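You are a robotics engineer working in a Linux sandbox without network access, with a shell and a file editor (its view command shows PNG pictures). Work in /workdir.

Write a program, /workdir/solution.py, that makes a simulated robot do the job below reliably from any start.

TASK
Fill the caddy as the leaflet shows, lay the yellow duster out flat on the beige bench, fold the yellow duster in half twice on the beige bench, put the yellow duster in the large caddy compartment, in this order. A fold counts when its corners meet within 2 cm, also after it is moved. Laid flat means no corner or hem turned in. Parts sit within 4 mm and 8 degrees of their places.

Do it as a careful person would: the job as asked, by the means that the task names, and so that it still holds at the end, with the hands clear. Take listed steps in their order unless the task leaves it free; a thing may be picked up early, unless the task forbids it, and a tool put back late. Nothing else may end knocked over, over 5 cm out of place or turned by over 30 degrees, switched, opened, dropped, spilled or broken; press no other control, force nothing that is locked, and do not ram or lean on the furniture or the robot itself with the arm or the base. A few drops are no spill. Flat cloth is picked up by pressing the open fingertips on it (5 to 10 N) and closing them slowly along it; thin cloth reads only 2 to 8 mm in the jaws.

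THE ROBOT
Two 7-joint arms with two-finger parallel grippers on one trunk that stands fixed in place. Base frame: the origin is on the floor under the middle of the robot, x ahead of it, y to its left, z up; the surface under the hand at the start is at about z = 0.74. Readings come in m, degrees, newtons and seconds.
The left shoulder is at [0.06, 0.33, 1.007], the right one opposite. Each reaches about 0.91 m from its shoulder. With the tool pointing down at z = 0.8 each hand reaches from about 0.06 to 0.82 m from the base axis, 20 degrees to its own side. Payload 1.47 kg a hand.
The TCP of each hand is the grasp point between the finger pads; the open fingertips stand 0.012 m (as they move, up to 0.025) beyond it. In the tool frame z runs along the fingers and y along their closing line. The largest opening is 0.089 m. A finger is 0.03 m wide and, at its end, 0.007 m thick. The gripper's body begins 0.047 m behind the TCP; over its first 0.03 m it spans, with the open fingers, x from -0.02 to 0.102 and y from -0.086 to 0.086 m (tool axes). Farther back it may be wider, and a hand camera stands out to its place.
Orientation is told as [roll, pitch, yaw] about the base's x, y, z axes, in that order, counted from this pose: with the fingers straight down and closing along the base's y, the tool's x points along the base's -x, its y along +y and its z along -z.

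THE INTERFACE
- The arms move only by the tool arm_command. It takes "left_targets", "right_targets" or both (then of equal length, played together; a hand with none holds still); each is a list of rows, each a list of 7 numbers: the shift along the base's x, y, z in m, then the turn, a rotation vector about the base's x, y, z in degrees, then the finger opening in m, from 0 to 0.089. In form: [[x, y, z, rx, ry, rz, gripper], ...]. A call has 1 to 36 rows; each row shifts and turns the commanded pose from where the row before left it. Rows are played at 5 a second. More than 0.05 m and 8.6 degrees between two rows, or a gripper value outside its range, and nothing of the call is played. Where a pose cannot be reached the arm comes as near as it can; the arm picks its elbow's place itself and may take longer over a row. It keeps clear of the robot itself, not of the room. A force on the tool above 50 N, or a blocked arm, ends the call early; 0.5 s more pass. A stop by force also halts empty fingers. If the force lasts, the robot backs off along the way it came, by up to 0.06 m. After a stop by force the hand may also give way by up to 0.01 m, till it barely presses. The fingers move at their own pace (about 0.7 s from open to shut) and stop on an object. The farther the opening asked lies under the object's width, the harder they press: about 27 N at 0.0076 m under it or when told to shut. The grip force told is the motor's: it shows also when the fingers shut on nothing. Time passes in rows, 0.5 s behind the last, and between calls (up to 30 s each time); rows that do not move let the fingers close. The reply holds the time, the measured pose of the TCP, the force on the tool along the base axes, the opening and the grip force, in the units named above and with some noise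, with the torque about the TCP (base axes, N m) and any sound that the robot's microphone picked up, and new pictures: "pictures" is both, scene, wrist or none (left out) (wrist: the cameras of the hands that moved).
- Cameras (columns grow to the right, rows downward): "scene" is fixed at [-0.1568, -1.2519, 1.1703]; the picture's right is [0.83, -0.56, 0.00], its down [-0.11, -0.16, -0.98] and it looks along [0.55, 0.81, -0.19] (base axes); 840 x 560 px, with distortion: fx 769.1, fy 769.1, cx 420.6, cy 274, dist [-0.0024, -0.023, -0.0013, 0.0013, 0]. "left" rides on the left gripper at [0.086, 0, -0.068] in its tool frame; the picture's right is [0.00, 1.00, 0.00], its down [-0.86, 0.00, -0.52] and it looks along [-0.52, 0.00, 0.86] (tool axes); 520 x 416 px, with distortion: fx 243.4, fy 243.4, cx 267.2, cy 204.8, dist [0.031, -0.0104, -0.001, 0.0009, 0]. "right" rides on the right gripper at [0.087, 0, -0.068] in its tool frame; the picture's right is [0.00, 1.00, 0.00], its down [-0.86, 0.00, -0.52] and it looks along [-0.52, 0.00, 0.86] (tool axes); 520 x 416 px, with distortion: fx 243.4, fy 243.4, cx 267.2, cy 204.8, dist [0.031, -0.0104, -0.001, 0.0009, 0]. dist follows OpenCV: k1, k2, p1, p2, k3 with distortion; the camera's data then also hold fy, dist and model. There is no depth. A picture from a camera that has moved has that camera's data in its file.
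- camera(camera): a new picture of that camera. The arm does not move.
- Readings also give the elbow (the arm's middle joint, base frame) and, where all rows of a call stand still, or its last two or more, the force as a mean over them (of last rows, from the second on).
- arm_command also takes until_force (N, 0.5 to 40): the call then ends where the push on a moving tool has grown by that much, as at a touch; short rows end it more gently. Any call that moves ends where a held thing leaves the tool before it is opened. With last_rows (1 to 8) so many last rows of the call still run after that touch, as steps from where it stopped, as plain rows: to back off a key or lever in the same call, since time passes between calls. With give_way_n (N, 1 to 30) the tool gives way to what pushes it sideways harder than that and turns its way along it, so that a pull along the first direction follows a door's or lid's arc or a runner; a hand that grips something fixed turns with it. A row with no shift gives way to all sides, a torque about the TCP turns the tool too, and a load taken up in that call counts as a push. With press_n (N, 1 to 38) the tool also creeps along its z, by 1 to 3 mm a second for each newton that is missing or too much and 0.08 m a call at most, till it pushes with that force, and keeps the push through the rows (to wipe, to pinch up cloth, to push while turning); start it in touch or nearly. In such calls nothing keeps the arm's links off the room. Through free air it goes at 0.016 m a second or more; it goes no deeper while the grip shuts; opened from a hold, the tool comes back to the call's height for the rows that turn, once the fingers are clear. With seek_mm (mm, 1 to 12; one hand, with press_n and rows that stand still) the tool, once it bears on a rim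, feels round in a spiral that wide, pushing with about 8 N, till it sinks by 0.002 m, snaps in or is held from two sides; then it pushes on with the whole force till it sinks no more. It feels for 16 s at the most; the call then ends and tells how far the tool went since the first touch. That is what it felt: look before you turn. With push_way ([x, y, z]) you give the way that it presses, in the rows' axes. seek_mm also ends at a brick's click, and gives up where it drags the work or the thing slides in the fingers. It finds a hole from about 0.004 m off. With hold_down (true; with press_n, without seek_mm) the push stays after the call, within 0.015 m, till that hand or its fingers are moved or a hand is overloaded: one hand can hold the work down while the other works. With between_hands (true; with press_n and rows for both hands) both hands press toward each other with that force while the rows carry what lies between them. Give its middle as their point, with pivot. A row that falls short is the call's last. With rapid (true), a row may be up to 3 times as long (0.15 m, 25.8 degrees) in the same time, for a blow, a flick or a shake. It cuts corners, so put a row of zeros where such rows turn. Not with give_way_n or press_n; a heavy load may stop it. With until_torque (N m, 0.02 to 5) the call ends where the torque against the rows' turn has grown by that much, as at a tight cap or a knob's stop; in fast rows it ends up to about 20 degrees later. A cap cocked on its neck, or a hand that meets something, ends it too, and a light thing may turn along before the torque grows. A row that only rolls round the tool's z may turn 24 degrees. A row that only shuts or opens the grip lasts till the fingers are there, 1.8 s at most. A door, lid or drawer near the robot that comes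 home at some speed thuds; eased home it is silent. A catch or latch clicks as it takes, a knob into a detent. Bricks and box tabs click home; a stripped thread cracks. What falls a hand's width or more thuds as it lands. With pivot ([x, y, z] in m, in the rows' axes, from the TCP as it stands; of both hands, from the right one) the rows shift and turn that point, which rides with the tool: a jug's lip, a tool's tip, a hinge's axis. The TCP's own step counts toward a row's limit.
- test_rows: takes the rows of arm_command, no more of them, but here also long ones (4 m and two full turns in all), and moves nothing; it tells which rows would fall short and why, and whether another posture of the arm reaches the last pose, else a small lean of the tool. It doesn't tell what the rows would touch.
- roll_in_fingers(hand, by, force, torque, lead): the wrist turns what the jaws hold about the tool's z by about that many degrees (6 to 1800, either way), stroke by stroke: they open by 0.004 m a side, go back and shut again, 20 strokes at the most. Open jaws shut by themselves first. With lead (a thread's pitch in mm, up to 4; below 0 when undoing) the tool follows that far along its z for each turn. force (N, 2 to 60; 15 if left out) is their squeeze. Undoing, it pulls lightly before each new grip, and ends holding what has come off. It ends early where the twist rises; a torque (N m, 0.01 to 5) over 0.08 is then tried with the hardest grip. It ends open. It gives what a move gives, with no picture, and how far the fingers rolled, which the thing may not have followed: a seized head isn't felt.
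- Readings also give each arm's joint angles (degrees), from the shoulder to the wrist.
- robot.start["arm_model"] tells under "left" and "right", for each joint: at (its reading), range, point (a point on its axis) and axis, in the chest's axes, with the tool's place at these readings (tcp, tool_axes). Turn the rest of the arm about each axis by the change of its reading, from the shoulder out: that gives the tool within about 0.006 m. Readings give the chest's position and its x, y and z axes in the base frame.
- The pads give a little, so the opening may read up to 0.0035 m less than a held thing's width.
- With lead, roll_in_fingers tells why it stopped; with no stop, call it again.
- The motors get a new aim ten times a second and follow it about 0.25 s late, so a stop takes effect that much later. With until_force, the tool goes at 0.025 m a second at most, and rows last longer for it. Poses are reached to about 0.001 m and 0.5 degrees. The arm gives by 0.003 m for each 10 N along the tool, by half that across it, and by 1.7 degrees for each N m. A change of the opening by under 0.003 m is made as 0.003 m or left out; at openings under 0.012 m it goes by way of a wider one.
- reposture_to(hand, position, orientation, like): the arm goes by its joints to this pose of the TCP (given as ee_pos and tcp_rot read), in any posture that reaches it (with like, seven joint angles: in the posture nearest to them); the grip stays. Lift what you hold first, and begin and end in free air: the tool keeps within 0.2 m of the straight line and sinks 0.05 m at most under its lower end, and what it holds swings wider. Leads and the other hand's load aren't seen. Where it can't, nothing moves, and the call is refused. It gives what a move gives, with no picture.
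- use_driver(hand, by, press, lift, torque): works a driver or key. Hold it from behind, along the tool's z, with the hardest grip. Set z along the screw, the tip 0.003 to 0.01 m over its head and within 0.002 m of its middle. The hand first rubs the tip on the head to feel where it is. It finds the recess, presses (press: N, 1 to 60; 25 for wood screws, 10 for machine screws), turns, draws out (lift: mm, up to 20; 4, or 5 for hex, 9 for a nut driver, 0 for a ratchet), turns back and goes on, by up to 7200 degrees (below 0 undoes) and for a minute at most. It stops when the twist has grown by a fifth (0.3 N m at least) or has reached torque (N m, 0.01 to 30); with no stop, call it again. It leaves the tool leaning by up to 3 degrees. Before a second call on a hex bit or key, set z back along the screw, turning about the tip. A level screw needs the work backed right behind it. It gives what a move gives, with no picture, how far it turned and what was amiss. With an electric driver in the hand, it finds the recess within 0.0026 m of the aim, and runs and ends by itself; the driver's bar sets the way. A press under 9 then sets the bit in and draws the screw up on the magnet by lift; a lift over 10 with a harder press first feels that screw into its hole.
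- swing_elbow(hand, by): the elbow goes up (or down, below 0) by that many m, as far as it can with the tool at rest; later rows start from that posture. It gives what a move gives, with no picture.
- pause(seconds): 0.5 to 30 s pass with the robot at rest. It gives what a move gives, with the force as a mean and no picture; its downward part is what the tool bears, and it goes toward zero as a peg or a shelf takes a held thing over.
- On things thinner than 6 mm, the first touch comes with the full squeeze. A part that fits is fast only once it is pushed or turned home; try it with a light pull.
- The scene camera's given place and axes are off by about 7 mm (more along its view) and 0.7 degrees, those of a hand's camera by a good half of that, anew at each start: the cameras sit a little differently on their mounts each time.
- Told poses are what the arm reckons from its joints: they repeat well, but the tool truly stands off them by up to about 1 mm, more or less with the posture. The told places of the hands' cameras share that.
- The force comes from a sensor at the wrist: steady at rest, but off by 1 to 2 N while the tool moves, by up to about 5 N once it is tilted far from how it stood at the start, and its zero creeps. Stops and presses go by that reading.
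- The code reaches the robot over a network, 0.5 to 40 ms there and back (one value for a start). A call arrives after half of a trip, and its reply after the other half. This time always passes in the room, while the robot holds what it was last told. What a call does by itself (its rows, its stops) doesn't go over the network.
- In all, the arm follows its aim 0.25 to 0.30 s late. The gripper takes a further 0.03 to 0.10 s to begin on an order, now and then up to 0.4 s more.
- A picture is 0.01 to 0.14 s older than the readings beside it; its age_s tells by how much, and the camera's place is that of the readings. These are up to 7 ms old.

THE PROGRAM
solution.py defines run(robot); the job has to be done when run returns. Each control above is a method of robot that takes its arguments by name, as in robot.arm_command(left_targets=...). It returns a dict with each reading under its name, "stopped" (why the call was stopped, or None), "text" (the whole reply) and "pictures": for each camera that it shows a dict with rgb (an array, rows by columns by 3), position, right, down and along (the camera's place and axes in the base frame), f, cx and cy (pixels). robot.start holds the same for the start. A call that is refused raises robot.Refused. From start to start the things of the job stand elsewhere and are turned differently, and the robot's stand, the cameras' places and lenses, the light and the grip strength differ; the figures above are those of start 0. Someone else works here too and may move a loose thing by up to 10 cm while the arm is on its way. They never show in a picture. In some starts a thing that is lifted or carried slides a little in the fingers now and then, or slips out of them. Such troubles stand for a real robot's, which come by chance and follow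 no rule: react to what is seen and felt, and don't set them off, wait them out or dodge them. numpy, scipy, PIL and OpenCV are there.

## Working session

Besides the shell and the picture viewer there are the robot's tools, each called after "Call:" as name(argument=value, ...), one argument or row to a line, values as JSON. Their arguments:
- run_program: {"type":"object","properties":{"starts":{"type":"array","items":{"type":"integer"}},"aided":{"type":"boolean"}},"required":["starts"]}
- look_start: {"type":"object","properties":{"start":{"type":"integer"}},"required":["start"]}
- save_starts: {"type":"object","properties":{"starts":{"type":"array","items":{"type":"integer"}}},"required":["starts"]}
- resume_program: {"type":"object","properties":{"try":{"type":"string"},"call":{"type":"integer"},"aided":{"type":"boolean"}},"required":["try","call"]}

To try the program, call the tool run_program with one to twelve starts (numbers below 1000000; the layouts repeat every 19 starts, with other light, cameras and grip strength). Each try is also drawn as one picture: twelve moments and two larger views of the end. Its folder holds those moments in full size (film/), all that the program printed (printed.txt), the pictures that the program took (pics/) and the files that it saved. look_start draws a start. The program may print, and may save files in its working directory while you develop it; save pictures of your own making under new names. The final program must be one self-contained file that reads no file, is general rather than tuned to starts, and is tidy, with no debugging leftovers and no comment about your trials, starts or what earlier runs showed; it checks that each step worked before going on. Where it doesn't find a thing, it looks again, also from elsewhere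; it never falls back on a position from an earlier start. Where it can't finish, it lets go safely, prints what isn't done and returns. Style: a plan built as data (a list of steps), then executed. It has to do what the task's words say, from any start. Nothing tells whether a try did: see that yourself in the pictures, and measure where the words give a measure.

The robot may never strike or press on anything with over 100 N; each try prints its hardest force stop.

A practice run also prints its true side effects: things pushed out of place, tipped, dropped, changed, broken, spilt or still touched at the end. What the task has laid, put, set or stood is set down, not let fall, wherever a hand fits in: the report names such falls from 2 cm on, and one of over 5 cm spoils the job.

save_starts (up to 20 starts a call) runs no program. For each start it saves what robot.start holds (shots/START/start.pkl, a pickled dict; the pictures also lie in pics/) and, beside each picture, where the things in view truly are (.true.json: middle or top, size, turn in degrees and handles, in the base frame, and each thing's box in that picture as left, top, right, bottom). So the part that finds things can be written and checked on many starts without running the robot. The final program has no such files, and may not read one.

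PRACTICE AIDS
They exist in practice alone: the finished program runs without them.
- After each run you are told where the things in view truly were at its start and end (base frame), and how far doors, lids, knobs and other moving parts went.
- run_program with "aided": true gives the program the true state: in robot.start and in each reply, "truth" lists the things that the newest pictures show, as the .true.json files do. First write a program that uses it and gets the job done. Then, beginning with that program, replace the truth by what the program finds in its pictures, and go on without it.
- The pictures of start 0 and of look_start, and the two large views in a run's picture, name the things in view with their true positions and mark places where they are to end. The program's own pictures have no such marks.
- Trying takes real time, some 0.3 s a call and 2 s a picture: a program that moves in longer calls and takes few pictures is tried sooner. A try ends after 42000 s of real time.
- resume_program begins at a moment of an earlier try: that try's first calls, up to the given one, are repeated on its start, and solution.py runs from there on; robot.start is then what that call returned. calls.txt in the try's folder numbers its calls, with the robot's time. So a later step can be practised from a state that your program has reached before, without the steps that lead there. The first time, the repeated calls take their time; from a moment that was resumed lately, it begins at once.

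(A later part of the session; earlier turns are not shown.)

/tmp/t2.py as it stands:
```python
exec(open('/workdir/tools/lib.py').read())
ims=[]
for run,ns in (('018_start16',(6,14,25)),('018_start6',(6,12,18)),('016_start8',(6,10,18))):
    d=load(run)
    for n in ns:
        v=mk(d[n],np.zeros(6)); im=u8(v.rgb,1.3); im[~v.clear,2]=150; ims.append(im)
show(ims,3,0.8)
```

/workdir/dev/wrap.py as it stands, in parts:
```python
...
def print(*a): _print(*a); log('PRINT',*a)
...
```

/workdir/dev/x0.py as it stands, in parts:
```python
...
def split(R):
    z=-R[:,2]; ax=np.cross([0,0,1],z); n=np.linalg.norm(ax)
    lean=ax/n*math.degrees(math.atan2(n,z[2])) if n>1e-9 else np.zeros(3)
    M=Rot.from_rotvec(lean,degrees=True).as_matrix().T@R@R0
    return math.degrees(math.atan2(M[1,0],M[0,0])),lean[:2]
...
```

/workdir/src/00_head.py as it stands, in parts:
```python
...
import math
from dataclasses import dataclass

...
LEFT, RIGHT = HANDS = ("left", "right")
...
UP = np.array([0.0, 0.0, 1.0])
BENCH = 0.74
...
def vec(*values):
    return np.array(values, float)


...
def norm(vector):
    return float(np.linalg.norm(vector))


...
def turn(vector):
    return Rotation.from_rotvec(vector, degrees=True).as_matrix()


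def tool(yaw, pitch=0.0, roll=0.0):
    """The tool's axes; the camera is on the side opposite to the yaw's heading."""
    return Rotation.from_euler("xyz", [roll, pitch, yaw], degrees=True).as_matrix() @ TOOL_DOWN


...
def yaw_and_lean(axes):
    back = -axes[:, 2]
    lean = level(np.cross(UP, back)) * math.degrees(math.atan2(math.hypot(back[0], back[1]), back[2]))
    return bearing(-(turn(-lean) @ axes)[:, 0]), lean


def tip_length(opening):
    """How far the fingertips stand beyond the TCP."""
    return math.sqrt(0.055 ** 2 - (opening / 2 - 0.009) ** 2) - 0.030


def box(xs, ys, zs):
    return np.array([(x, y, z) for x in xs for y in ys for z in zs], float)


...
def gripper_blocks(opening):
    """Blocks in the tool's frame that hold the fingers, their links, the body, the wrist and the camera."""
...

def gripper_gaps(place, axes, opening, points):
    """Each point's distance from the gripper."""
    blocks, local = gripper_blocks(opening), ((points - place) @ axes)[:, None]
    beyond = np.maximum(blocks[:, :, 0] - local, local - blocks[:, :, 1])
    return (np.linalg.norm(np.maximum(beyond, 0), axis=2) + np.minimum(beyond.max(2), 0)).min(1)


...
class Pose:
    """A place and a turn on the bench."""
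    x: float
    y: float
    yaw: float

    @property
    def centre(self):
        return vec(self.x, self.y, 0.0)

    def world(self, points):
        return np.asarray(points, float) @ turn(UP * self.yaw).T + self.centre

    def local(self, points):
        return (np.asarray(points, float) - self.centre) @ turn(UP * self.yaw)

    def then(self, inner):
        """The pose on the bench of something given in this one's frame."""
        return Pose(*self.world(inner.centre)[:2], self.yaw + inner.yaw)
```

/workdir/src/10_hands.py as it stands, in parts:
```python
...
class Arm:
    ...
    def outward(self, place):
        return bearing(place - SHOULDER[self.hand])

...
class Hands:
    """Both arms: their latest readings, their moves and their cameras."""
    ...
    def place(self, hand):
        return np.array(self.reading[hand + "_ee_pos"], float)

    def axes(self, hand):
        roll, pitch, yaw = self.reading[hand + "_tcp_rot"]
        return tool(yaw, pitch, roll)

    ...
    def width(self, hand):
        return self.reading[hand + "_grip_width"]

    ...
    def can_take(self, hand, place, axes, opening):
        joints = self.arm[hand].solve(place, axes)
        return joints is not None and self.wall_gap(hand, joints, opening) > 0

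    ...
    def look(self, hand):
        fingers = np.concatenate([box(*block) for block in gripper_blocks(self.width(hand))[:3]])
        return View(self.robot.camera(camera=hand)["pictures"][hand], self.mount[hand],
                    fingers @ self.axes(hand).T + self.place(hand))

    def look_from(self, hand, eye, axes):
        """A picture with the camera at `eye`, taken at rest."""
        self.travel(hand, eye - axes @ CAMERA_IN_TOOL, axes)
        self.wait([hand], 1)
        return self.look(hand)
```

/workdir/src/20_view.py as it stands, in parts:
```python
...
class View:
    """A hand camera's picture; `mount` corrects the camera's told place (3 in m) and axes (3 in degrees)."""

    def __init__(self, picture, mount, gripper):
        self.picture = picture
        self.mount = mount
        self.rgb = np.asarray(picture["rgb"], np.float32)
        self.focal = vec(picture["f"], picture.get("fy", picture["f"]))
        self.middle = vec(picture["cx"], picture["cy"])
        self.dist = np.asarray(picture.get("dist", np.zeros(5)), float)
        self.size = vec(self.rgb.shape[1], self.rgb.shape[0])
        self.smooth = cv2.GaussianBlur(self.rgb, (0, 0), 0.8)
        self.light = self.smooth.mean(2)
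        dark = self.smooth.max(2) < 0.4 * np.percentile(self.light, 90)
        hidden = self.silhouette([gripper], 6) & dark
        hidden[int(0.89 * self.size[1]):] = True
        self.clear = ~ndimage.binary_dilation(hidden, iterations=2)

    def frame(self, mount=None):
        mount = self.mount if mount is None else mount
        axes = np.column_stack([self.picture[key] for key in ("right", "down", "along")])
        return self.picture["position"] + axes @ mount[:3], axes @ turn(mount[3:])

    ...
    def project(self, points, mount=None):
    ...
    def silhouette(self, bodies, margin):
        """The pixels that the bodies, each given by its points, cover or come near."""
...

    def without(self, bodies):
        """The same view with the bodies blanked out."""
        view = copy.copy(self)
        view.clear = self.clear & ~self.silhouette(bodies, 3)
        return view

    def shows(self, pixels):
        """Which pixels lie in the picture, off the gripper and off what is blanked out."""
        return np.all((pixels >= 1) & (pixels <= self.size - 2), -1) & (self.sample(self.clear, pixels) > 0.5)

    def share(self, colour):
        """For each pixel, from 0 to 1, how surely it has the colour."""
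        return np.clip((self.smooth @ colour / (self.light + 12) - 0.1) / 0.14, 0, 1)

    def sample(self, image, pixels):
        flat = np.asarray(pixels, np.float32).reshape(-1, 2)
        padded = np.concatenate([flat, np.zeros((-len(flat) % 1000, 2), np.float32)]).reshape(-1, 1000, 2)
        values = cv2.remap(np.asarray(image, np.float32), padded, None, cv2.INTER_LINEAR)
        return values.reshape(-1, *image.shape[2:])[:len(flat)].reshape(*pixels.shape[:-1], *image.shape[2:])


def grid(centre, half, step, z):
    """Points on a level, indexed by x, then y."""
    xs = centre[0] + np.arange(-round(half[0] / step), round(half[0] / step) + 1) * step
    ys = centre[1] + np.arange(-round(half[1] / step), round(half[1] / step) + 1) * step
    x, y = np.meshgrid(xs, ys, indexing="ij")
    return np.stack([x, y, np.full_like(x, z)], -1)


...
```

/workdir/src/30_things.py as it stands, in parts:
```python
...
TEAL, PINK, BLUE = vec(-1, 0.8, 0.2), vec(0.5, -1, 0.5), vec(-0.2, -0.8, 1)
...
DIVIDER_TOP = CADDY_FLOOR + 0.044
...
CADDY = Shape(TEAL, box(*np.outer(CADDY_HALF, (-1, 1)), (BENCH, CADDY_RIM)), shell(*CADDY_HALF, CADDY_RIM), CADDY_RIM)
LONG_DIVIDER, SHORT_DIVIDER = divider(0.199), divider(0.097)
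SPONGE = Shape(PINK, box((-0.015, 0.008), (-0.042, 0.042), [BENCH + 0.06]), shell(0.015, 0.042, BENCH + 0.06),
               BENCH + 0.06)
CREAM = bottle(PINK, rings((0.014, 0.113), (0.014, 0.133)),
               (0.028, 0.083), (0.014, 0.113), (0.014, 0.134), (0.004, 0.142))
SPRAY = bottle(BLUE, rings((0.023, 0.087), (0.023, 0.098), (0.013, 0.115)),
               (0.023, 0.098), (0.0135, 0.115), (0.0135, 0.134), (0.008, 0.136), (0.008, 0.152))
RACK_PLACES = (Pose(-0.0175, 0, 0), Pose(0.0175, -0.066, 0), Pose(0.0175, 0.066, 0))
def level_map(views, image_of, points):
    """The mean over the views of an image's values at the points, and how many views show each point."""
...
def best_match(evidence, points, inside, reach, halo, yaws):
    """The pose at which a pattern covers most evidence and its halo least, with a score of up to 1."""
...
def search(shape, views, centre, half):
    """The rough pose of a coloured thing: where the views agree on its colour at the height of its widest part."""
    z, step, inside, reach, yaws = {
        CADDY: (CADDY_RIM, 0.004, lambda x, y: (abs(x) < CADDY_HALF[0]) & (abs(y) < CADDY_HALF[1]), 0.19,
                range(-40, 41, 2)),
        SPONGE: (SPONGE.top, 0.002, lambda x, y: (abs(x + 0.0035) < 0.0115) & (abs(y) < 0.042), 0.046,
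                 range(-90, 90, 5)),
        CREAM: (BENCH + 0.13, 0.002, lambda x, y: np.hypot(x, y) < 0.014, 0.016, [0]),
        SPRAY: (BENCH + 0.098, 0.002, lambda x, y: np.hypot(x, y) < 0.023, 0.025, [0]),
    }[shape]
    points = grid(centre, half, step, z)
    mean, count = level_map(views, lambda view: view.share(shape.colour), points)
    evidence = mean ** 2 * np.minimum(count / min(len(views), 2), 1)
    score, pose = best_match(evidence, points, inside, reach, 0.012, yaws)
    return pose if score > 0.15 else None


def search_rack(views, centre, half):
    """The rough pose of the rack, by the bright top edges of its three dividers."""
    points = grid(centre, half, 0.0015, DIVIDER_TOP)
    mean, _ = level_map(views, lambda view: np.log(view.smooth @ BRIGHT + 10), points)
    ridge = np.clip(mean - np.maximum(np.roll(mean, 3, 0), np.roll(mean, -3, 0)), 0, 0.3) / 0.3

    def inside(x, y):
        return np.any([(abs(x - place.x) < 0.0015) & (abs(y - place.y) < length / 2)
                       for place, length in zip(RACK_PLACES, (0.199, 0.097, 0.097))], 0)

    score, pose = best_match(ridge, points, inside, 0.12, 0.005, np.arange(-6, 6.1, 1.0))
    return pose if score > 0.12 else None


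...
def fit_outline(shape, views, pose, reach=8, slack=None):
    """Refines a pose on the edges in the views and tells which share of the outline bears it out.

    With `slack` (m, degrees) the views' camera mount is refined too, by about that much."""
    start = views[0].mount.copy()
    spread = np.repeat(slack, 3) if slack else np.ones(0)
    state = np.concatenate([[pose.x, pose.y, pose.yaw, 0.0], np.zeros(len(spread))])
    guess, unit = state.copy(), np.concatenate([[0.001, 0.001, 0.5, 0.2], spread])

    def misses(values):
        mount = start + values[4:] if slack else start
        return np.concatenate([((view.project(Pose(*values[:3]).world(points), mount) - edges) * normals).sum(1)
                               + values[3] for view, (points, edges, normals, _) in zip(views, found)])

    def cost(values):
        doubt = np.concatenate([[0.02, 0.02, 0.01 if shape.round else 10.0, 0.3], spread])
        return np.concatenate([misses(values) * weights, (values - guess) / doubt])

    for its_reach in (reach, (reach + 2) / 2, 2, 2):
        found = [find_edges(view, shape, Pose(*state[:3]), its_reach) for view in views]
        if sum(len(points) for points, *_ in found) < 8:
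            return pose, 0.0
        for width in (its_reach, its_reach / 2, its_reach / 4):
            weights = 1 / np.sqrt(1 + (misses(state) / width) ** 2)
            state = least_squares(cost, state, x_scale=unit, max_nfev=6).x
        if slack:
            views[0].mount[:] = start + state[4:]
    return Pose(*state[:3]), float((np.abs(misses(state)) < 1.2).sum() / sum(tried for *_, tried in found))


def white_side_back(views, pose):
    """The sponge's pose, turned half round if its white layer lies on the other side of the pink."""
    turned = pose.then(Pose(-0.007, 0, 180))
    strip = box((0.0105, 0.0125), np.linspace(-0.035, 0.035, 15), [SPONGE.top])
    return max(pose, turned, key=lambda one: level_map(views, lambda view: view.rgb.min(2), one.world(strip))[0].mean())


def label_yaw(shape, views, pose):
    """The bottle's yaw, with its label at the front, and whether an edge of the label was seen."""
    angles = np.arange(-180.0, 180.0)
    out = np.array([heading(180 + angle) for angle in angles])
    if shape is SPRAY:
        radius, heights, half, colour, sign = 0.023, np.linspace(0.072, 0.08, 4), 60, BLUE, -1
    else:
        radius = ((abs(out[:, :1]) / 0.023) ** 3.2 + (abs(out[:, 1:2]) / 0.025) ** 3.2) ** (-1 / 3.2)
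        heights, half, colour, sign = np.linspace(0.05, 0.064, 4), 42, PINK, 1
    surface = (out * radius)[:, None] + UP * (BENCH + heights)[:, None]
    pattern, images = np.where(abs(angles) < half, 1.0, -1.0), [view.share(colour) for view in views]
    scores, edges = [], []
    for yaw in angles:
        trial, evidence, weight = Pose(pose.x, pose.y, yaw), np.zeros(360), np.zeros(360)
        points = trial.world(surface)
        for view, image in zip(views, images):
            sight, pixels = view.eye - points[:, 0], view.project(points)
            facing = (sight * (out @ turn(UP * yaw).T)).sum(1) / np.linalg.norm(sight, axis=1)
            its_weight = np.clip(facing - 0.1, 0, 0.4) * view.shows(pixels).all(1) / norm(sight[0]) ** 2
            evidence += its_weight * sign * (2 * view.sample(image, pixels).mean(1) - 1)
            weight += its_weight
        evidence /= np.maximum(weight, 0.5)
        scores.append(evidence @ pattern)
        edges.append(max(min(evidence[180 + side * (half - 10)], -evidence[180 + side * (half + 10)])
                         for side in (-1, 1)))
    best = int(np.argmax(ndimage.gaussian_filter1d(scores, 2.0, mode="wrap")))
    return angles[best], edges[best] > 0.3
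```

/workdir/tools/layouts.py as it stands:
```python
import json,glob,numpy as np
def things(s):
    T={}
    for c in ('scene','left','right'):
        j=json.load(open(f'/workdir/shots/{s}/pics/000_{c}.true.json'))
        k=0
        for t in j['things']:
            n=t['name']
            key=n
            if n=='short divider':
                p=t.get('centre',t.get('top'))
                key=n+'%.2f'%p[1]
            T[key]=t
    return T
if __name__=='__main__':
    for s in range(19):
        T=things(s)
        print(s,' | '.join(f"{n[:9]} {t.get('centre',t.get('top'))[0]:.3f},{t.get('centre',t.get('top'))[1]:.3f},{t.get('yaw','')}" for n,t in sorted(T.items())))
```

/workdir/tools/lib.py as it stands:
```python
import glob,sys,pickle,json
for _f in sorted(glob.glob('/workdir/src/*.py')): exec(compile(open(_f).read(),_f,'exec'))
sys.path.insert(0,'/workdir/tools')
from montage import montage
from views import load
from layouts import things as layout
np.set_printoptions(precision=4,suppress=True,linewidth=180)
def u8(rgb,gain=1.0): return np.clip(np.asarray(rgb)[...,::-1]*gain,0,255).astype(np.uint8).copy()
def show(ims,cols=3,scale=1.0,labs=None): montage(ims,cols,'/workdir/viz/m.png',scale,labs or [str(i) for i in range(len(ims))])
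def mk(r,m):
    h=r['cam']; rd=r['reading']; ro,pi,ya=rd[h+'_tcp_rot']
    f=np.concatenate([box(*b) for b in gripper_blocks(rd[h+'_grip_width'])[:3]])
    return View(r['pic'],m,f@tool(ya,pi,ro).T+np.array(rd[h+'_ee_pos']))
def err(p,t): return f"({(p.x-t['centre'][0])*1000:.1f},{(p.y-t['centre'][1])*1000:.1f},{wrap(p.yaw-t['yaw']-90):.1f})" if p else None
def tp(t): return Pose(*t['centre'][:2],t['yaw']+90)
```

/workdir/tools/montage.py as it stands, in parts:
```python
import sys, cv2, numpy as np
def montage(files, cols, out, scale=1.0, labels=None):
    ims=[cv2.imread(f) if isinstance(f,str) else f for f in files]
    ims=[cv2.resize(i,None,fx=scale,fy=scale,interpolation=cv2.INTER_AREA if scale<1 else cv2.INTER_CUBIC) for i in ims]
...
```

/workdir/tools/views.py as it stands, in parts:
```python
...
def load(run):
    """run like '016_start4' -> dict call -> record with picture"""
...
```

View /workdir/viz/m.png

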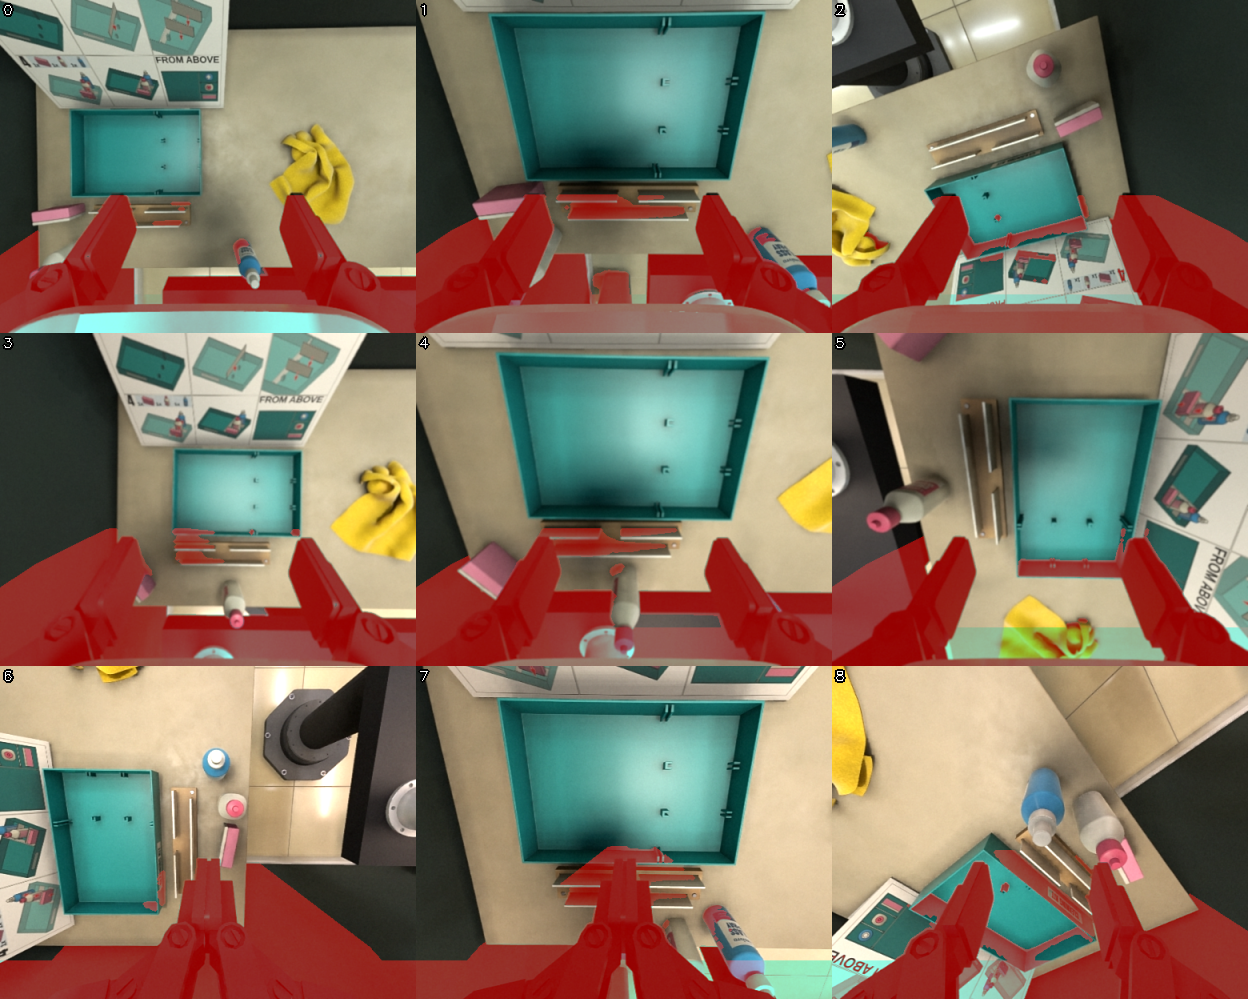

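```bash
cd /workdir; python - <<'EOF'
p='src/20_view.py'; s=open(p).read()
a=s.index('        dark = self'); b=s.index('    def frame(')
s=s[:a]+'''        self.clear = ~self.silhouette(fingers, 7)
        self.clear[int(0.89 * self.size[1]):] = False

'''+s[b:]
s=s.replace('picture, mount, gripper)','picture, mount, fingers)')
open(p,'w').write(s)
p='src/00_head.py'; s=open(p).read()
s=s.replace('''def gripper_gaps(''','''def finger_parts(opening):
    """The corners, in the tool's frame, of what the hand's camera sees of both fingers."""
    parts = []
    for (xs, (_, outer), zs), inner in zip(gripper_blocks(opening), (opening / 2, opening / 2, opening / 4)):
        parts += [box(xs, (side * inner, side * outer), zs) for side in (-1, 1)]
    return parts


def gripper_gaps(''')
open(p,'w').write(s)
p='src/10_hands.py'; s=open(p).read()
a=s.index('        fingers = np.conc'); b=s.index('    def look_from')
s=s[:a]+'''        fingers = [part @ self.axes(hand).T + self.place(hand) for part in finger_parts(self.width(hand))]
        return View(self.robot.camera(camera=hand)["pictures"][hand], self.mount[hand], fingers)

'''+s[b:]
open(p,'w').write(s)
p='tools/lib.py'; s=open(p).read()
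a=s.index('    f=np.conc'); b=s.index('def err(')
s=s[:a]+'''    return View(r['pic'],m,[f@tool(ya,pi,ro).T+np.array(rd[h+'_ee_pos']) for f in finger_parts(rd[h+'_grip_width'])])
'''+s[b:]
open(p,'w').write(s)
EOF
sed -i 's/im\[~v.clear,2\]=150/im[~v.clear,2]=np.maximum(im[~v.clear,2],90)/' /tmp/t2.py; python /tmp/t2.py
```

```text
(no output)
```

View /workdir/viz/m.png

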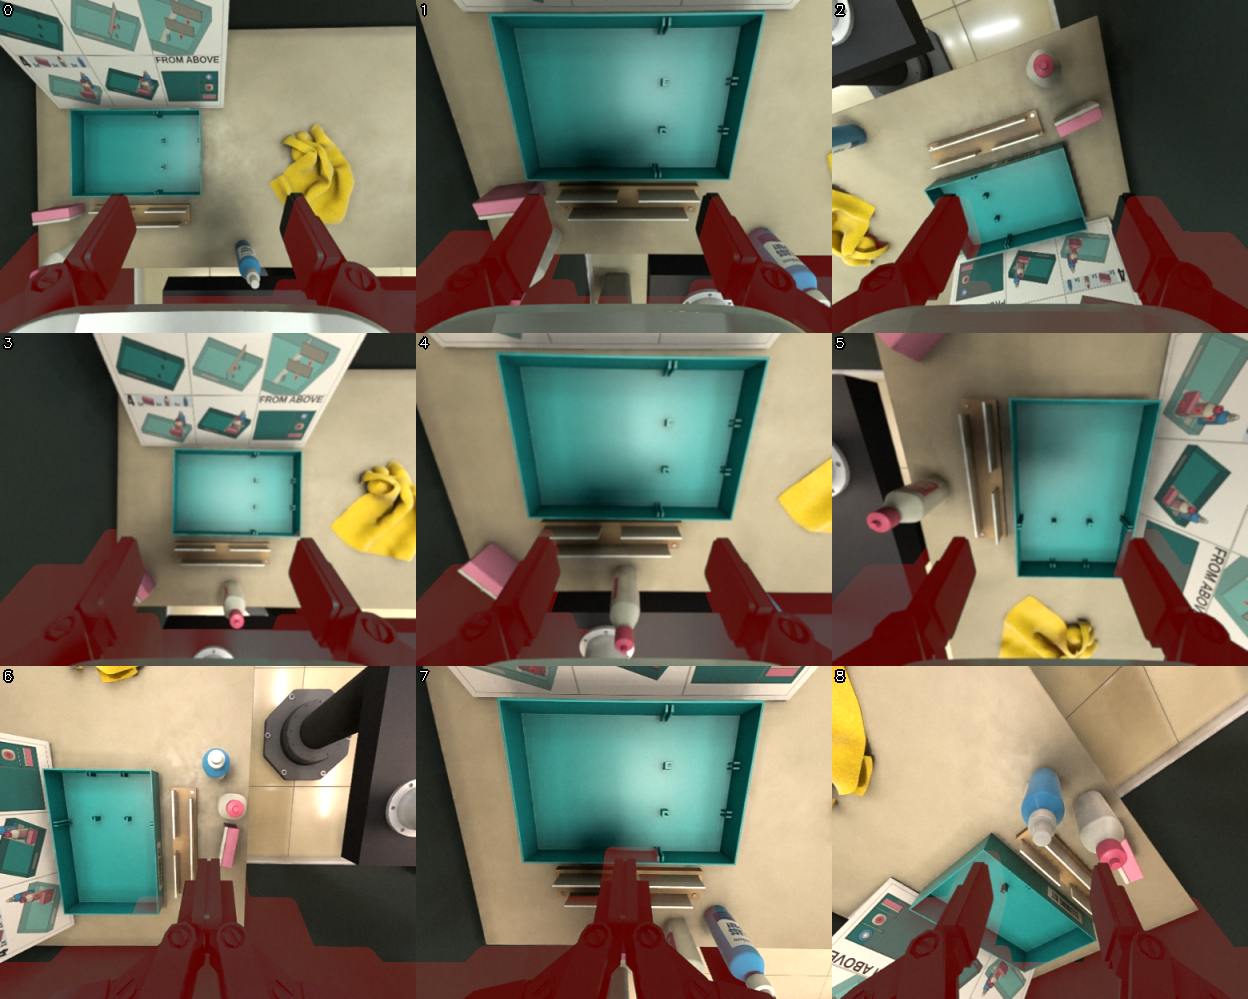

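```bash
cd /workdir; python - <<'EOF'
p='src/20_view.py'; s=open(p).read()
s=s.replace('''        self.clear = ~self.silhouette(fingers, 7)
        self.clear[int(0.89 * self.size[1]):] = False

''','''        self.fingers = fingers
        self.blank([])

''')
a=s.index('    def without('); b=s.index('    def shows(')
s=s[:a]+'''    def blank(self, bodies):
        """Marks the gripper and the bodies as hiding what lies behind them."""
        self.clear = ~(self.silhouette(self.fingers, 7) | self.silhouette(bodies, 3))
        self.clear[int(0.89 * self.size[1]):] = False
        return self

    def without(self, bodies):
        return copy.copy(self).blank(bodies)

'''+s[b:]
open(p,'w').write(s)

p='src/30_things.py'; s=open(p).read()
a=s.index('    points = grid(centre, half, step, z)'); b=s.index('def search_rack')
s=s[:a]+'''    points = grid(centre, half, step, z)
    mean, count = level_map(views, lambda view: view.share(shape.colour), points)
    evidence = (1.5 * mean ** 2 - 0.5) * np.minimum(count / min(len(views), 2), 1)
    score, pose = best_match(evidence, points, inside, reach, 0.012, yaws)
    return pose if score > 0.25 else None


'''+s[b:]
a=s.index('def label_yaw')
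s=s[:a]+'''def label_yaw(shape, views, pose):
    """The bottle's yaw by the side edges of its label, which is at the front, and how well they show."""
    half, colour = (60, -BLUE + vec(0.5, -0.5, 0)) if shape is SPRAY else (53, PINK)
    steps = np.arange(1.0, 25.0, 1.5)
    angles = np.outer((-1, 1), (half,))[:, None] + np.outer((1, -1), steps)[:, None] * vec(1, -1)[:, None]
    out = -np.stack([np.cos(np.radians(angles)), np.sin(np.radians(angles)), 0 * angles], -1)
    radius = 0.023 if shape is SPRAY else (abs(out / (0.023, 0.025, 1)) ** 3.2).sum(-1, keepdims=True) ** (-1 / 3.2)
    surface = (out * radius)[..., None, :] + UP * (BENCH + np.linspace(0.052, 0.074, 6))[:, None]
    yaws = np.arange(-180.0, 180.0)
    turns = turn(np.outer(yaws, UP))
    points, normals = (np.einsum("yij,...j->y...i", turns, own) for own in (surface, out))
    points += pose.centre
    scores, weights = np.zeros(360), np.zeros(360)
    for view in views:
        pixels, sight = view.project(points), view.eye - points[..., 0, :]
        distance = np.linalg.norm(sight, axis=-1)
        facing = (sight * normals).sum(-1) / distance
        weight = np.clip(facing - 0.15, 0, 0.4) * view.shows(pixels).all(-1) * np.minimum(0.3 / distance, 1)
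        weight = weight.min(2) * np.exp(-steps / 10)
        tint = view.sample(view.smooth @ colour / (view.light + 12), pixels).mean(-1)
        scores += ((tint[:, :, 0] - tint[:, :, 1]) * weight).sum((1, 2))
        weights += weight.sum((1, 2))
    best = int(np.argmax(scores))
    return yaws[best], scores[best]
'''
open(p,'w').write(s)
EOF
cat > /tmp/t1.py <<'EOF'
exec(open('/workdir/tools/lib.py').read())
import time
NM={CADDY:'caddy',SPONGE:'pink sponge',CREAM:'cream cleaner bottle',SPRAY:'glass spray bottle'}
for run in [f'018_start{s}' for s in (0,1,6,8,14,16)]+[f'016_start{s}' for s in (4,8,12,16)]:
    s=int(run.split('start')[1]); d=load(run); T=layout(s); m=np.zeros(6); t0=time.time()
    ns=[n for n in d if d[n]['cam']=='left'][:7 if run[:3]=='018' else 6]
    if run[:3]=='016': ns=(6,8,10,12,14,16)
    V=[mk(d[n],m) for n in ns]
    c=search(CADDY,V[:1],(0.6,0.4),(0.35,0.4)); print(run,'coarse',err(c,T['caddy']),end='')
    c,sup=fit_outline(CADDY,V,c,14,(0.004,0.4)); print('  caddy',err(c,T['caddy']),round(sup,2),m,end='')
    V=[v.without([]) for v in V]
    c,sup=fit_outline(CADDY,V,c,4,(0.004,0.4)); print('  caddy',err(c,T['caddy']),round(sup,2),m)
    ctr,half=vec(c.x-0.12,c.y),(0.23,0.4)
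    r=search_rack(V,ctr,half); ld=r.then(RACK_PLACES[0]); f,sup=fit_outline(LONG_DIVIDER,V,ld,3); print('  long',err(ld,T['long divider']),err(f,T['long divider']),round(sup,2),end='')
    W=V
    for sh in (SPONGE,CREAM,SPRAY):
        p=search(sh,W,ctr,half); f,sup=fit_outline(sh,W,p,4); seen=0
        if sh is SPONGE: f=white_side_back(V,f); W=[v.without([f.world(sh.body)]) for v in V]
        else: f.yaw,seen=label_yaw(sh,W,f)
        print('  ',NM[sh][:5],err(f,T[NM[sh]]),round(sup,2),round(seen,2),end='')
    print('  time',round(time.time()-t0,1))
EOF
python /tmp/t1.py
```

```text
018_start0 coarse (-7.0,-3.0,0.0)  caddy (-0.0,0.8,-0.3) 0.86 [-0.0008 -0.0029 -0.0105 -0.1738 -0.114   0.0917]  caddy (0.0,0.9,-0.2) 0.87 [-0.0008 -0.0029 -0.0108 -0.1714 -0.1212  0.0697]
  long (0.0,-1.1,0.0) (-0.3,-0.4,0.1) 0.98   pink  (1.2,-0.1,0.9) 0.85 0   cream (-0.5,0.5,3.0) 0.81 0.06   glass (-1.1,-0.5,1.0) 0.76 0.54  time 2.4
018_start1 coarse (0.0,2.0,0.0)  caddy (0.7,0.4,0.1) 0.91 [ 0.0039 -0.0014 -0.0048  0.0278  0.0851 -0.2766]  caddy (0.7,0.4,0.1) 0.9 [ 0.0039 -0.0014 -0.0048  0.028   0.0862 -0.276 ]
  long (0.2,0.4,0.0) (0.3,0.1,0.0) 0.99   pink  (0.6,-0.0,-0.0) 0.87 0   cream (0.8,0.7,0.0) 0.81 0.38   glass (-0.2,-0.4,4.0) 0.52 0.65  time 2.3
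018_start6 coarse (-4.0,3.0,1.0)  caddy (-0.1,-0.1,0.5) 0.91 [-0.0014  0.0002 -0.005   0.4765  0.2471 -0.3577]  caddy (-0.1,-0.1,0.5) 0.9 [-0.0014  0.0003 -0.005   0.4803  0.2552 -0.3605]
  long (-0.1,-0.1,0.0) (-0.1,-0.0,0.1) 1.0   pink  (-0.0,-0.5,-0.1) 0.54 0   cream (-0.2,0.0,-2.0) 0.77 0.88   glass (-0.2,-0.7,0.0) 0.62 0.87  time 2.2
018_start8 coarse (-8.0,2.0,0.0)  caddy (-1.8,-2.3,-0.1) 0.93 [ 0.0028  0.0019  0.0001  0.804   0.1634 -0.0446]  caddy (-1.8,-2.3,-0.1) 0.93 [ 0.0028  0.0019  0.0001  0.803   0.1634 -0.0366]
  long (-2.3,-2.3,0.0) (-1.6,-1.5,-0.2) 0.99   pink  (-1.6,-1.5,0.1) 0.98 0   cream (-1.5,0.2,-3.0) 0.7 0.6   glass (-1.9,-0.8,7.0) 0.72 0.1  time 2.3
018_start14 coarse (0.0,0.0,0.0)  caddy (0.2,-0.7,0.1) 0.97 [ 0.0008 -0.0008 -0.0045  0.1156 -0.0907 -0.1332]  caddy (0.2,-0.7,0.1) 0.97 [ 0.0008 -0.0008 -0.0045  0.1148 -0.0915 -0.1337]
  long (-0.3,-0.7,0.0) (-0.1,-1.0,0.1) 1.0   pink  (0.1,-0.7,0.3) 0.94 0   cream (0.4,0.5,-176.0) 0.96 0.02   glass (-0.3,-2.0,-1.0) 0.61 0.82  time 2.2
018_start16 coarse (8.0,2.0,0.0)  caddy (-0.2,1.6,0.2) 0.91 [ 0.0044  0.0055 -0.004  -0.218   0.0288  0.1004]  caddy (-0.3,1.6,0.2) 0.91 [ 0.0044  0.0055 -0.004  -0.2149  0.0282  0.0977]
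  long (-0.8,1.6,0.0) (-0.3,1.2,0.2) 1.0   pink  (-0.7,0.5,0.4) 0.91 0   cream (-0.6,0.7,167.0) 0.74 0.02   glass (-0.3,0.0,2.0) 0.62 0.48  time 2.2
016_start4 coarse (5.0,3.0,-1.0)  caddy (0.1,-0.4,-0.2) 0.93 [ 0.0034 -0.0029 -0.0039 -0.2806  0.0038  0.3819]  caddy (0.2,-0.3,-0.2) 0.94 [ 0.0034 -0.003  -0.0039 -0.2913  0.0022  0.3575]
  long (-0.8,0.2,0.0) (-0.3,0.1,-0.0) 1.0   pink  (0.2,-0.5,0.6) 0.64 0   cream (-1.5,0.1,87.0) 0.95 0.03   glass (-0.5,-1.4,2.0) 0.76 1.29  time 1.9
016_start8 coarse (4.0,2.0,-2.0)  caddy (-0.8,-2.9,-0.0) 0.55 [ 0.0037  0.0001 -0.0006  0.7493  0.0085 -0.258 ]  caddy (-0.9,-2.2,-0.0) 0.9 [ 0.0035  0.0011 -0.0006  0.7817  0.0247 -0.2608]
  long (-1.4,-2.2,0.0) (-1.5,-1.7,-0.2) 1.0   pink  (-1.2,-2.0,0.5) 0.92 0   cream (-0.7,-1.1,-1.0) 1.0 0.67   glass (-0.6,-2.1,3.0) 0.74 0.76  time 2.0
016_start12 coarse (-2.0,-4.0,0.0)  caddy (0.1,-0.4,0.1) 0.82 [ 0.0001  0.0019 -0.0008 -0.275   0.052   0.3438]  caddy (0.1,-0.3,0.1) 0.91 [ 0.0001  0.0021 -0.0007 -0.2439  0.0603  0.3245]
  long (-0.4,-0.3,0.0) (-0.1,-0.5,0.0) 1.0   pink  (0.4,-0.5,0.0) 0.92 0   cream (-0.3,-0.4,-2.0) 0.68 0.01   glass (-0.6,0.1,2.0) 0.62 0.97  time 1.9
016_start16 coarse (4.0,-10.0,0.0)  caddy (-0.2,1.4,-0.1) 0.77 [ 0.0046  0.0048 -0.0035 -0.334   0.0472  0.4386]  caddy (0.1,1.0,-0.2) 0.91 [ 0.0049  0.0047 -0.0042 -0.3379  0.0038  0.5386]
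  long (-0.4,2.5,0.0) (-0.2,1.8,-0.2) 1.0   pink  (0.8,1.7,1.0) 0.84 0   cream (-0.9,1.9,175.0) 0.82 0.02   glass (-1.3,1.4,95.0) 0.81 0.22  time 2.0
```

```bash
cd /workdir; python - <<'EOF'
p='src/00_head.py'; s=open(p).read()
s=s.replace('''    """A place and a turn on the bench."""
    x: float
    y: float
    yaw: float

    @property
    def centre(self):
        return vec(self.x, self.y, 0.0)
''','''    """A place and a turn on the bench, or so much above it."""
    x: float
    y: float
    yaw: float
    lift: float = 0.0

    @property
    def centre(self):
        return vec(self.x, self.y, self.lift)
''')
s=s.replace('''        return Pose(*self.world(inner.centre)[:2], self.yaw + inner.yaw)''','''        return Pose(*self.world(inner.centre)[:2], self.yaw + inner.yaw, self.lift + inner.lift)''')
s=s.replace('from dataclasses import dataclass','from dataclasses import dataclass, replace')
open(p,'w').write(s)
p='src/30_things.py'; s=open(p).read()
s=s.replace('Pose(*values[:3]).world(points)','Pose(*values[:3], pose.lift).world(points)').replace('Pose(*state[:3])','Pose(*state[:3], pose.lift)')
s=s.replace('''        return np.concatenate([((view.project(Pose(*values[:3], pose.lift).world(points), mount) - edges) * normals).sum(1)
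                               + values[3] for''','''        trial = Pose(*values[:3], pose.lift)
        return np.concatenate([((view.project(trial.world(points), mount) - edges) * normals).sum(1)
                               + values[3] for''')
open(p,'w').write(s)
EOF
cat > src/40_grips.py <<'EOF'


# ---------------------------------------------------------------- choosing a grip

@dataclass(eq=False)
class Part:
    """One part of the kit: its place in the caddy's frame, and how the jaws take it."""
    name: str
    shape: Shape
    home: Pose
    width: float
    approach: float
    grip_z: float
    grip_offsets: tuple = (0.0,)


LONG = Part("long divider", LONG_DIVIDER, Pose(0, -0.046, 90), 0.003, 0.018, DIVIDER_TOP - 0.012,
            (0.0, 0.02, -0.02, 0.04, -0.04, 0.06, -0.06))
FAR = Part("far short divider", SHORT_DIVIDER, Pose(0.034, -0.101, 0), 0.003, 0.018, DIVIDER_TOP - 0.01,
           (0.0, 0.012, -0.012, 0.024, -0.024))
NEAR = replace(FAR, name="near short divider", home=Pose(-0.034, -0.101, 0))
PAD = Part("sponge", SPONGE, Pose(-0.0678, -0.1003, 0, 0.003), 0.03, 0.05, SPONGE.top - 0.01,
           (0.0, 0.012, -0.012))
CLEANER = Part("cream cleaner", CREAM, Pose(0, -0.1003, 0, 0.003), 0.028, 0.05, BENCH + 0.124)
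SPRAYER = Part("glass spray", SPRAY, Pose(0.0678, -0.1003, 0, 0.003), 0.027, 0.05, BENCH + 0.126)
DIVIDERS, LOOSE = (LONG, FAR, NEAR), (PAD, CLEANER, SPRAYER)


@dataclass
class Grip:
    """The tool's pose in the frame of the part that it holds."""
    point: np.ndarray
    axes: np.ndarray
    cost: float = 0.0

    def on(self, pose):
        return pose.world(self.point), turn(UP * pose.yaw) @ self.axes


def grips_of(part):
    """All ways to take a standing part from above, with the pads' middles on its gripping height."""
    for yaw in range(0, 360, 15) if part.shape.round else (90, 270):
        for offset in part.grip_offsets:
            for pitch in (0, 10, -10, 20, -20, 30, -30):
                axes = tool(yaw, pitch)
                point = vec(0.0, offset, part.grip_z) - (tip_length(part.width) - 0.009) * axes[:, 2]
                yield Grip(point, axes, abs(pitch) / 10 + abs(offset) / 0.03)


def carry_lift(part):
    """How high a part is lifted to pass over all the others."""
    return SPRAY.top + 0.025 - BENCH


def room_for(part, grip, pose, obstacles):
    """The least gap between the gripper and the obstacles on its way down to the grip."""
    place, axes = grip.on(pose)
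    near = obstacles[np.linalg.norm((obstacles - place)[:, :2], axis=1) < 0.19]
    if not len(near):
        return 1.0
    return min(gripper_gaps(place + UP * up, axes, part.approach, near).min() for up in (0.0, 0.03, 0.06))


def choose_grip(hands, part, start, goals, obstacles):
    """The best grip that takes the part from where it stands to one of the goals, with that goal; or None."""
    options = []
    for grip in grips_of(part):
        room = room_for(part, grip, start, obstacles)
        for goal in goals if room > 0.003 else []:
            least, cost = min(room, room_for(part, grip, goal, obstacles) + 0.003), grip.cost
            for place, axes in (grip.on(start), grip.on(goal)):
                wrist = abs((yaw_and_lean(axes)[0] - hands.arm[LEFT].outward(place)) % 360 - 180)
                cost += wrist / 180 + max(wrist - 140, 0) / 10
            if least > 0.003:
                options.append((cost + max(0.015 - least, 0) / 0.003, grip, goal))
    for _, grip, goal in sorted(options, key=lambda option: option[0]):
        if all(hands.can_take(LEFT, place + UP * up, axes, part.approach)
               for up in (carry_lift(part), 0.0) for place, axes in (grip.on(goal), grip.on(start))):
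            return grip, goal
    return None
EOF
cat > /tmp/t3.py <<'EOF'
exec(open('/workdir/tools/lib.py').read())
import time
class R: pass
for s in range(19):
    r=R(); r.start=pickle.load(open(f'/workdir/shots/{s}/start.pkl','rb')); H=Hands(r); T=layout(s)
    c=tp(T['caddy']); rack=tp(T['long divider']).then(Pose(0.0175,0,0)); H.wall=rack.y+0.28
    where={LONG:rack.then(RACK_PLACES[0]),FAR:rack.then(RACK_PLACES[1]),NEAR:rack.then(RACK_PLACES[2]),PAD:tp(T['pink sponge']),CLEANER:tp(T['cream cleaner bottle']),SPRAYER:tp(T['glass spray bottle'])}
    out=[];t0=time.time()
    for p in DIVIDERS+LOOSE:
        obs=np.concatenate([c.world(CADDY.body)]+[where[q].world(q.shape.body) for q in where if q is not p])
        home=c.then(p.home); goals=[home]+([home.then(Pose(0,0,180))] if p in DIVIDERS else [])
        g=choose_grip(H,p,where[p],goals,obs)
        if g is None: out.append('NONE'.ljust(22))
        else:
            gr,goal=g; y,l=yaw_and_lean(gr.on(goal)[1]); out.append(f"y{y:4.0f} l{norm(l):2.0f} o{gr.point[1]*1000:3.0f} {room_for(p,gr,where[p],obs)*1000:3.0f}/{room_for(p,gr,goal,obs)*1000:2.0f}".ljust(22))
        where[p]=home
    print(f'{s:2d}',*out,round(time.time()-t0,1))
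EOF
python /tmp/t3.py
```

```text
 0 y 180 l 0 o-20  13/58  y  90 l 0 o  0  10/31  y  90 l 0 o  0  10/30  NONE                   y-165 l 0 o  0  69/64  y-150 l20 o -3 125/23  1.6
 1 y 180 l 0 o  0   8/58  y  90 l 0 o  0  12/31  y  90 l 0 o  0  12/30  NONE                   y 150 l 0 o  0  74/61  y 165 l10 o -1 132/35  1.4
 2 y 180 l 0 o-20  13/58  y -90 l 0 o  0  12/31  y -90 l 0 o  0  12/30  NONE                   y-165 l 0 o  0 116/64  y-165 l10 o -1 121/33  1.5
 3 y-179 l 0 o-40  13/47  y -89 l 0 o  0   9/31  y -89 l 0 o  0   7/30  NONE                   y-134 l 0 o  0 104/59  y-179 l 0 o  0 129/37  1.4
 4 y-179 l 0 o-60  13/27  y  91 l 0 o  0  12/31  y  91 l 0 o  0  11/30  NONE                   y 166 l 0 o  0  57/64  y  46 l 0 o  0 124/20  1.4
 5 y-179 l 0 o  0  13/58  NONE                   y  91 l 0 o  0   4/30  NONE                   y -74 l10 o  3 130/56  y 151 l20 o  3 129/23  1.7
 6 y 179 l 0 o 40  13/47  y  89 l 0 o  0  12/31  y  89 l 0 o  0  12/30  NONE                   y-166 l10 o  1 126/66  y-136 l 0 o  0 137/20  1.3
 7 y-179 l 0 o 20  13/58  NONE                   NONE                   NONE                   y 166 l 0 o  0 112/64  y-179 l10 o  0 1000/36 1.3
 8 y 180 l 0 o  0  13/58  NONE                   y  90 l 0 o  0  12/30  NONE                   y 180 l10 o  0  37/67  y 150 l20 o  3 108/23  2.4
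 9 y-179 l 0 o 20  13/58  y  91 l 0 o  0  10/31  y  91 l 0 o  0   7/30  NONE                   y -89 l 0 o  0  94/59  y-179 l 0 o  0 134/37  1.4
10 y 178 l 0 o  0  11/58  y -92 l10 o 21   6/12  y -92 l 0 o  0  10/30  NONE                   y 133 l10 o  2 103/57  y 178 l20 o  0 115/32  1.8
11 y 180 l10 o-57   3/26  y  90 l 0 o  0  12/31  y  90 l 0 o  0  12/30  NONE                   y  60 l 0 o  0  76/59  y 135 l 0 o  0 132/20  1.4
12 y 180 l 0 o  0  13/58  y  90 l 0 o  0  12/31  y  90 l 0 o  0  12/30  NONE                   y-135 l 0 o  0 112/59  y 150 l10 o  1  70/27  1.5
13 y 180 l 0 o 20  13/58  y -90 l 0 o  0  12/31  y -90 l 0 o  0  12/30  NONE                   y-150 l 0 o  0 126/61  y-165 l 0 o  0 120/35  1.4
14 y 180 l 0 o 20  13/58  y -90 l 0 o  0  12/31  y -90 l 0 o  0  12/30  NONE                   y-165 l 0 o  0  99/64  y-165 l 0 o  0 147/35  1.3
15 y 180 l 0 o-20  12/58  y  90 l 0 o  0  12/31  y  90 l 0 o  0  12/30  NONE                   y 135 l 0 o  0  76/59  y 120 l 0 o  0 112/15  1.5
16 y 180 l 0 o  0  13/58  y -90 l 0 o  0  12/31  y -90 l 0 o  0  12/30  NONE                   y-135 l 0 o  0 140/59  y -60 l 0 o  0 157/15  1.3
17 y 179 l 0 o 20  13/58  y  89 l 0 o  0   8/31  y  89 l 0 o  0  11/30  NONE                   y 119 l 0 o  0 114/59  y-151 l 0 o  0 121/29  1.4
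18 y-178 l 0 o 40  10/47  y  92 l 0 o  0  10/31  y  92 l 0 o  0   6/30  NONE                   y 137 l30 o  6  65/54  y-133 l10 o -2 135/18  1.6
```

```bash
cd /workdir; ls runs | tr '\n' ' '; cat > /tmp/t4.py <<'EOF'
exec(open('/workdir/tools/lib.py').read())
d=load('017_start1') if glob.glob('/workdir/runs/017_start1') else load(glob.glob('/workdir/runs/017*')[0].split('/')[-1])
ims=[]
for n in d:
    r=d[n]
    if r['cam']!='right': continue
    v=mk(r,np.zeros(6)); rd=r['reading']; ro,pi,ya=rd['left_tcp_rot']; A=tool(ya,pi,ro); P=np.array(rd['left_ee_pos']); w=rd['left_grip_width']
    print(n,w,ya,norm(v.eye-P))
    if len(ims)<4:
        # rectify the plane x_tool=+-0.015 facing the camera
        sx=0.015*np.sign((v.eye-P)@A[:,0])
        y,z=np.meshgrid(np.arange(-0.07,0.07,0.0002),np.arange(-0.07,0.04,0.0002))
        pts=np.stack([0*y+sx,y,z],-1)@A.T+P
        im=u8(255*(v.sample(v.rgb,v.project(pts))/255)**0.5)
        for k in range(0,700,50): cv2.line(im,(k,0),(k,550),(0,200,200) if k==350 else (0,90,90),1)
        for k in range(0,550,50): cv2.line(im,(0,k),(700,k),(0,200,200) if k==350 else (0,90,90),1)
        ims.append(im)
show(ims,2,1.0)
EOF
python /tmp/t4.py
```

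```text
002_start1 003_start1 004_start1 005_start1 006_start1 007_start1 008_start1 009_start1 010_start1 011_start1 012_start1 013_start1 014_start1 015_start1 016_start12 016_start16 016_start4 016_start8 017_start8 018_start0 018_start1 018_start14 018_start16 018_start6 018_start8 8 0.089 124.9 0.49999548997965976
11 0.0499 124.9 0.5000451979571446
13 0.0198 124.9 0.5000451979571446
15 0.0 124.9 0.5000451979571446
18 0.0499 35.2 0.5000955308738522
21 0.0198 125.0 0.5656731034793859
23 0.0198 125.0 0.6296442011167893
27 0.0499 180.0 0.6168229243470124
```

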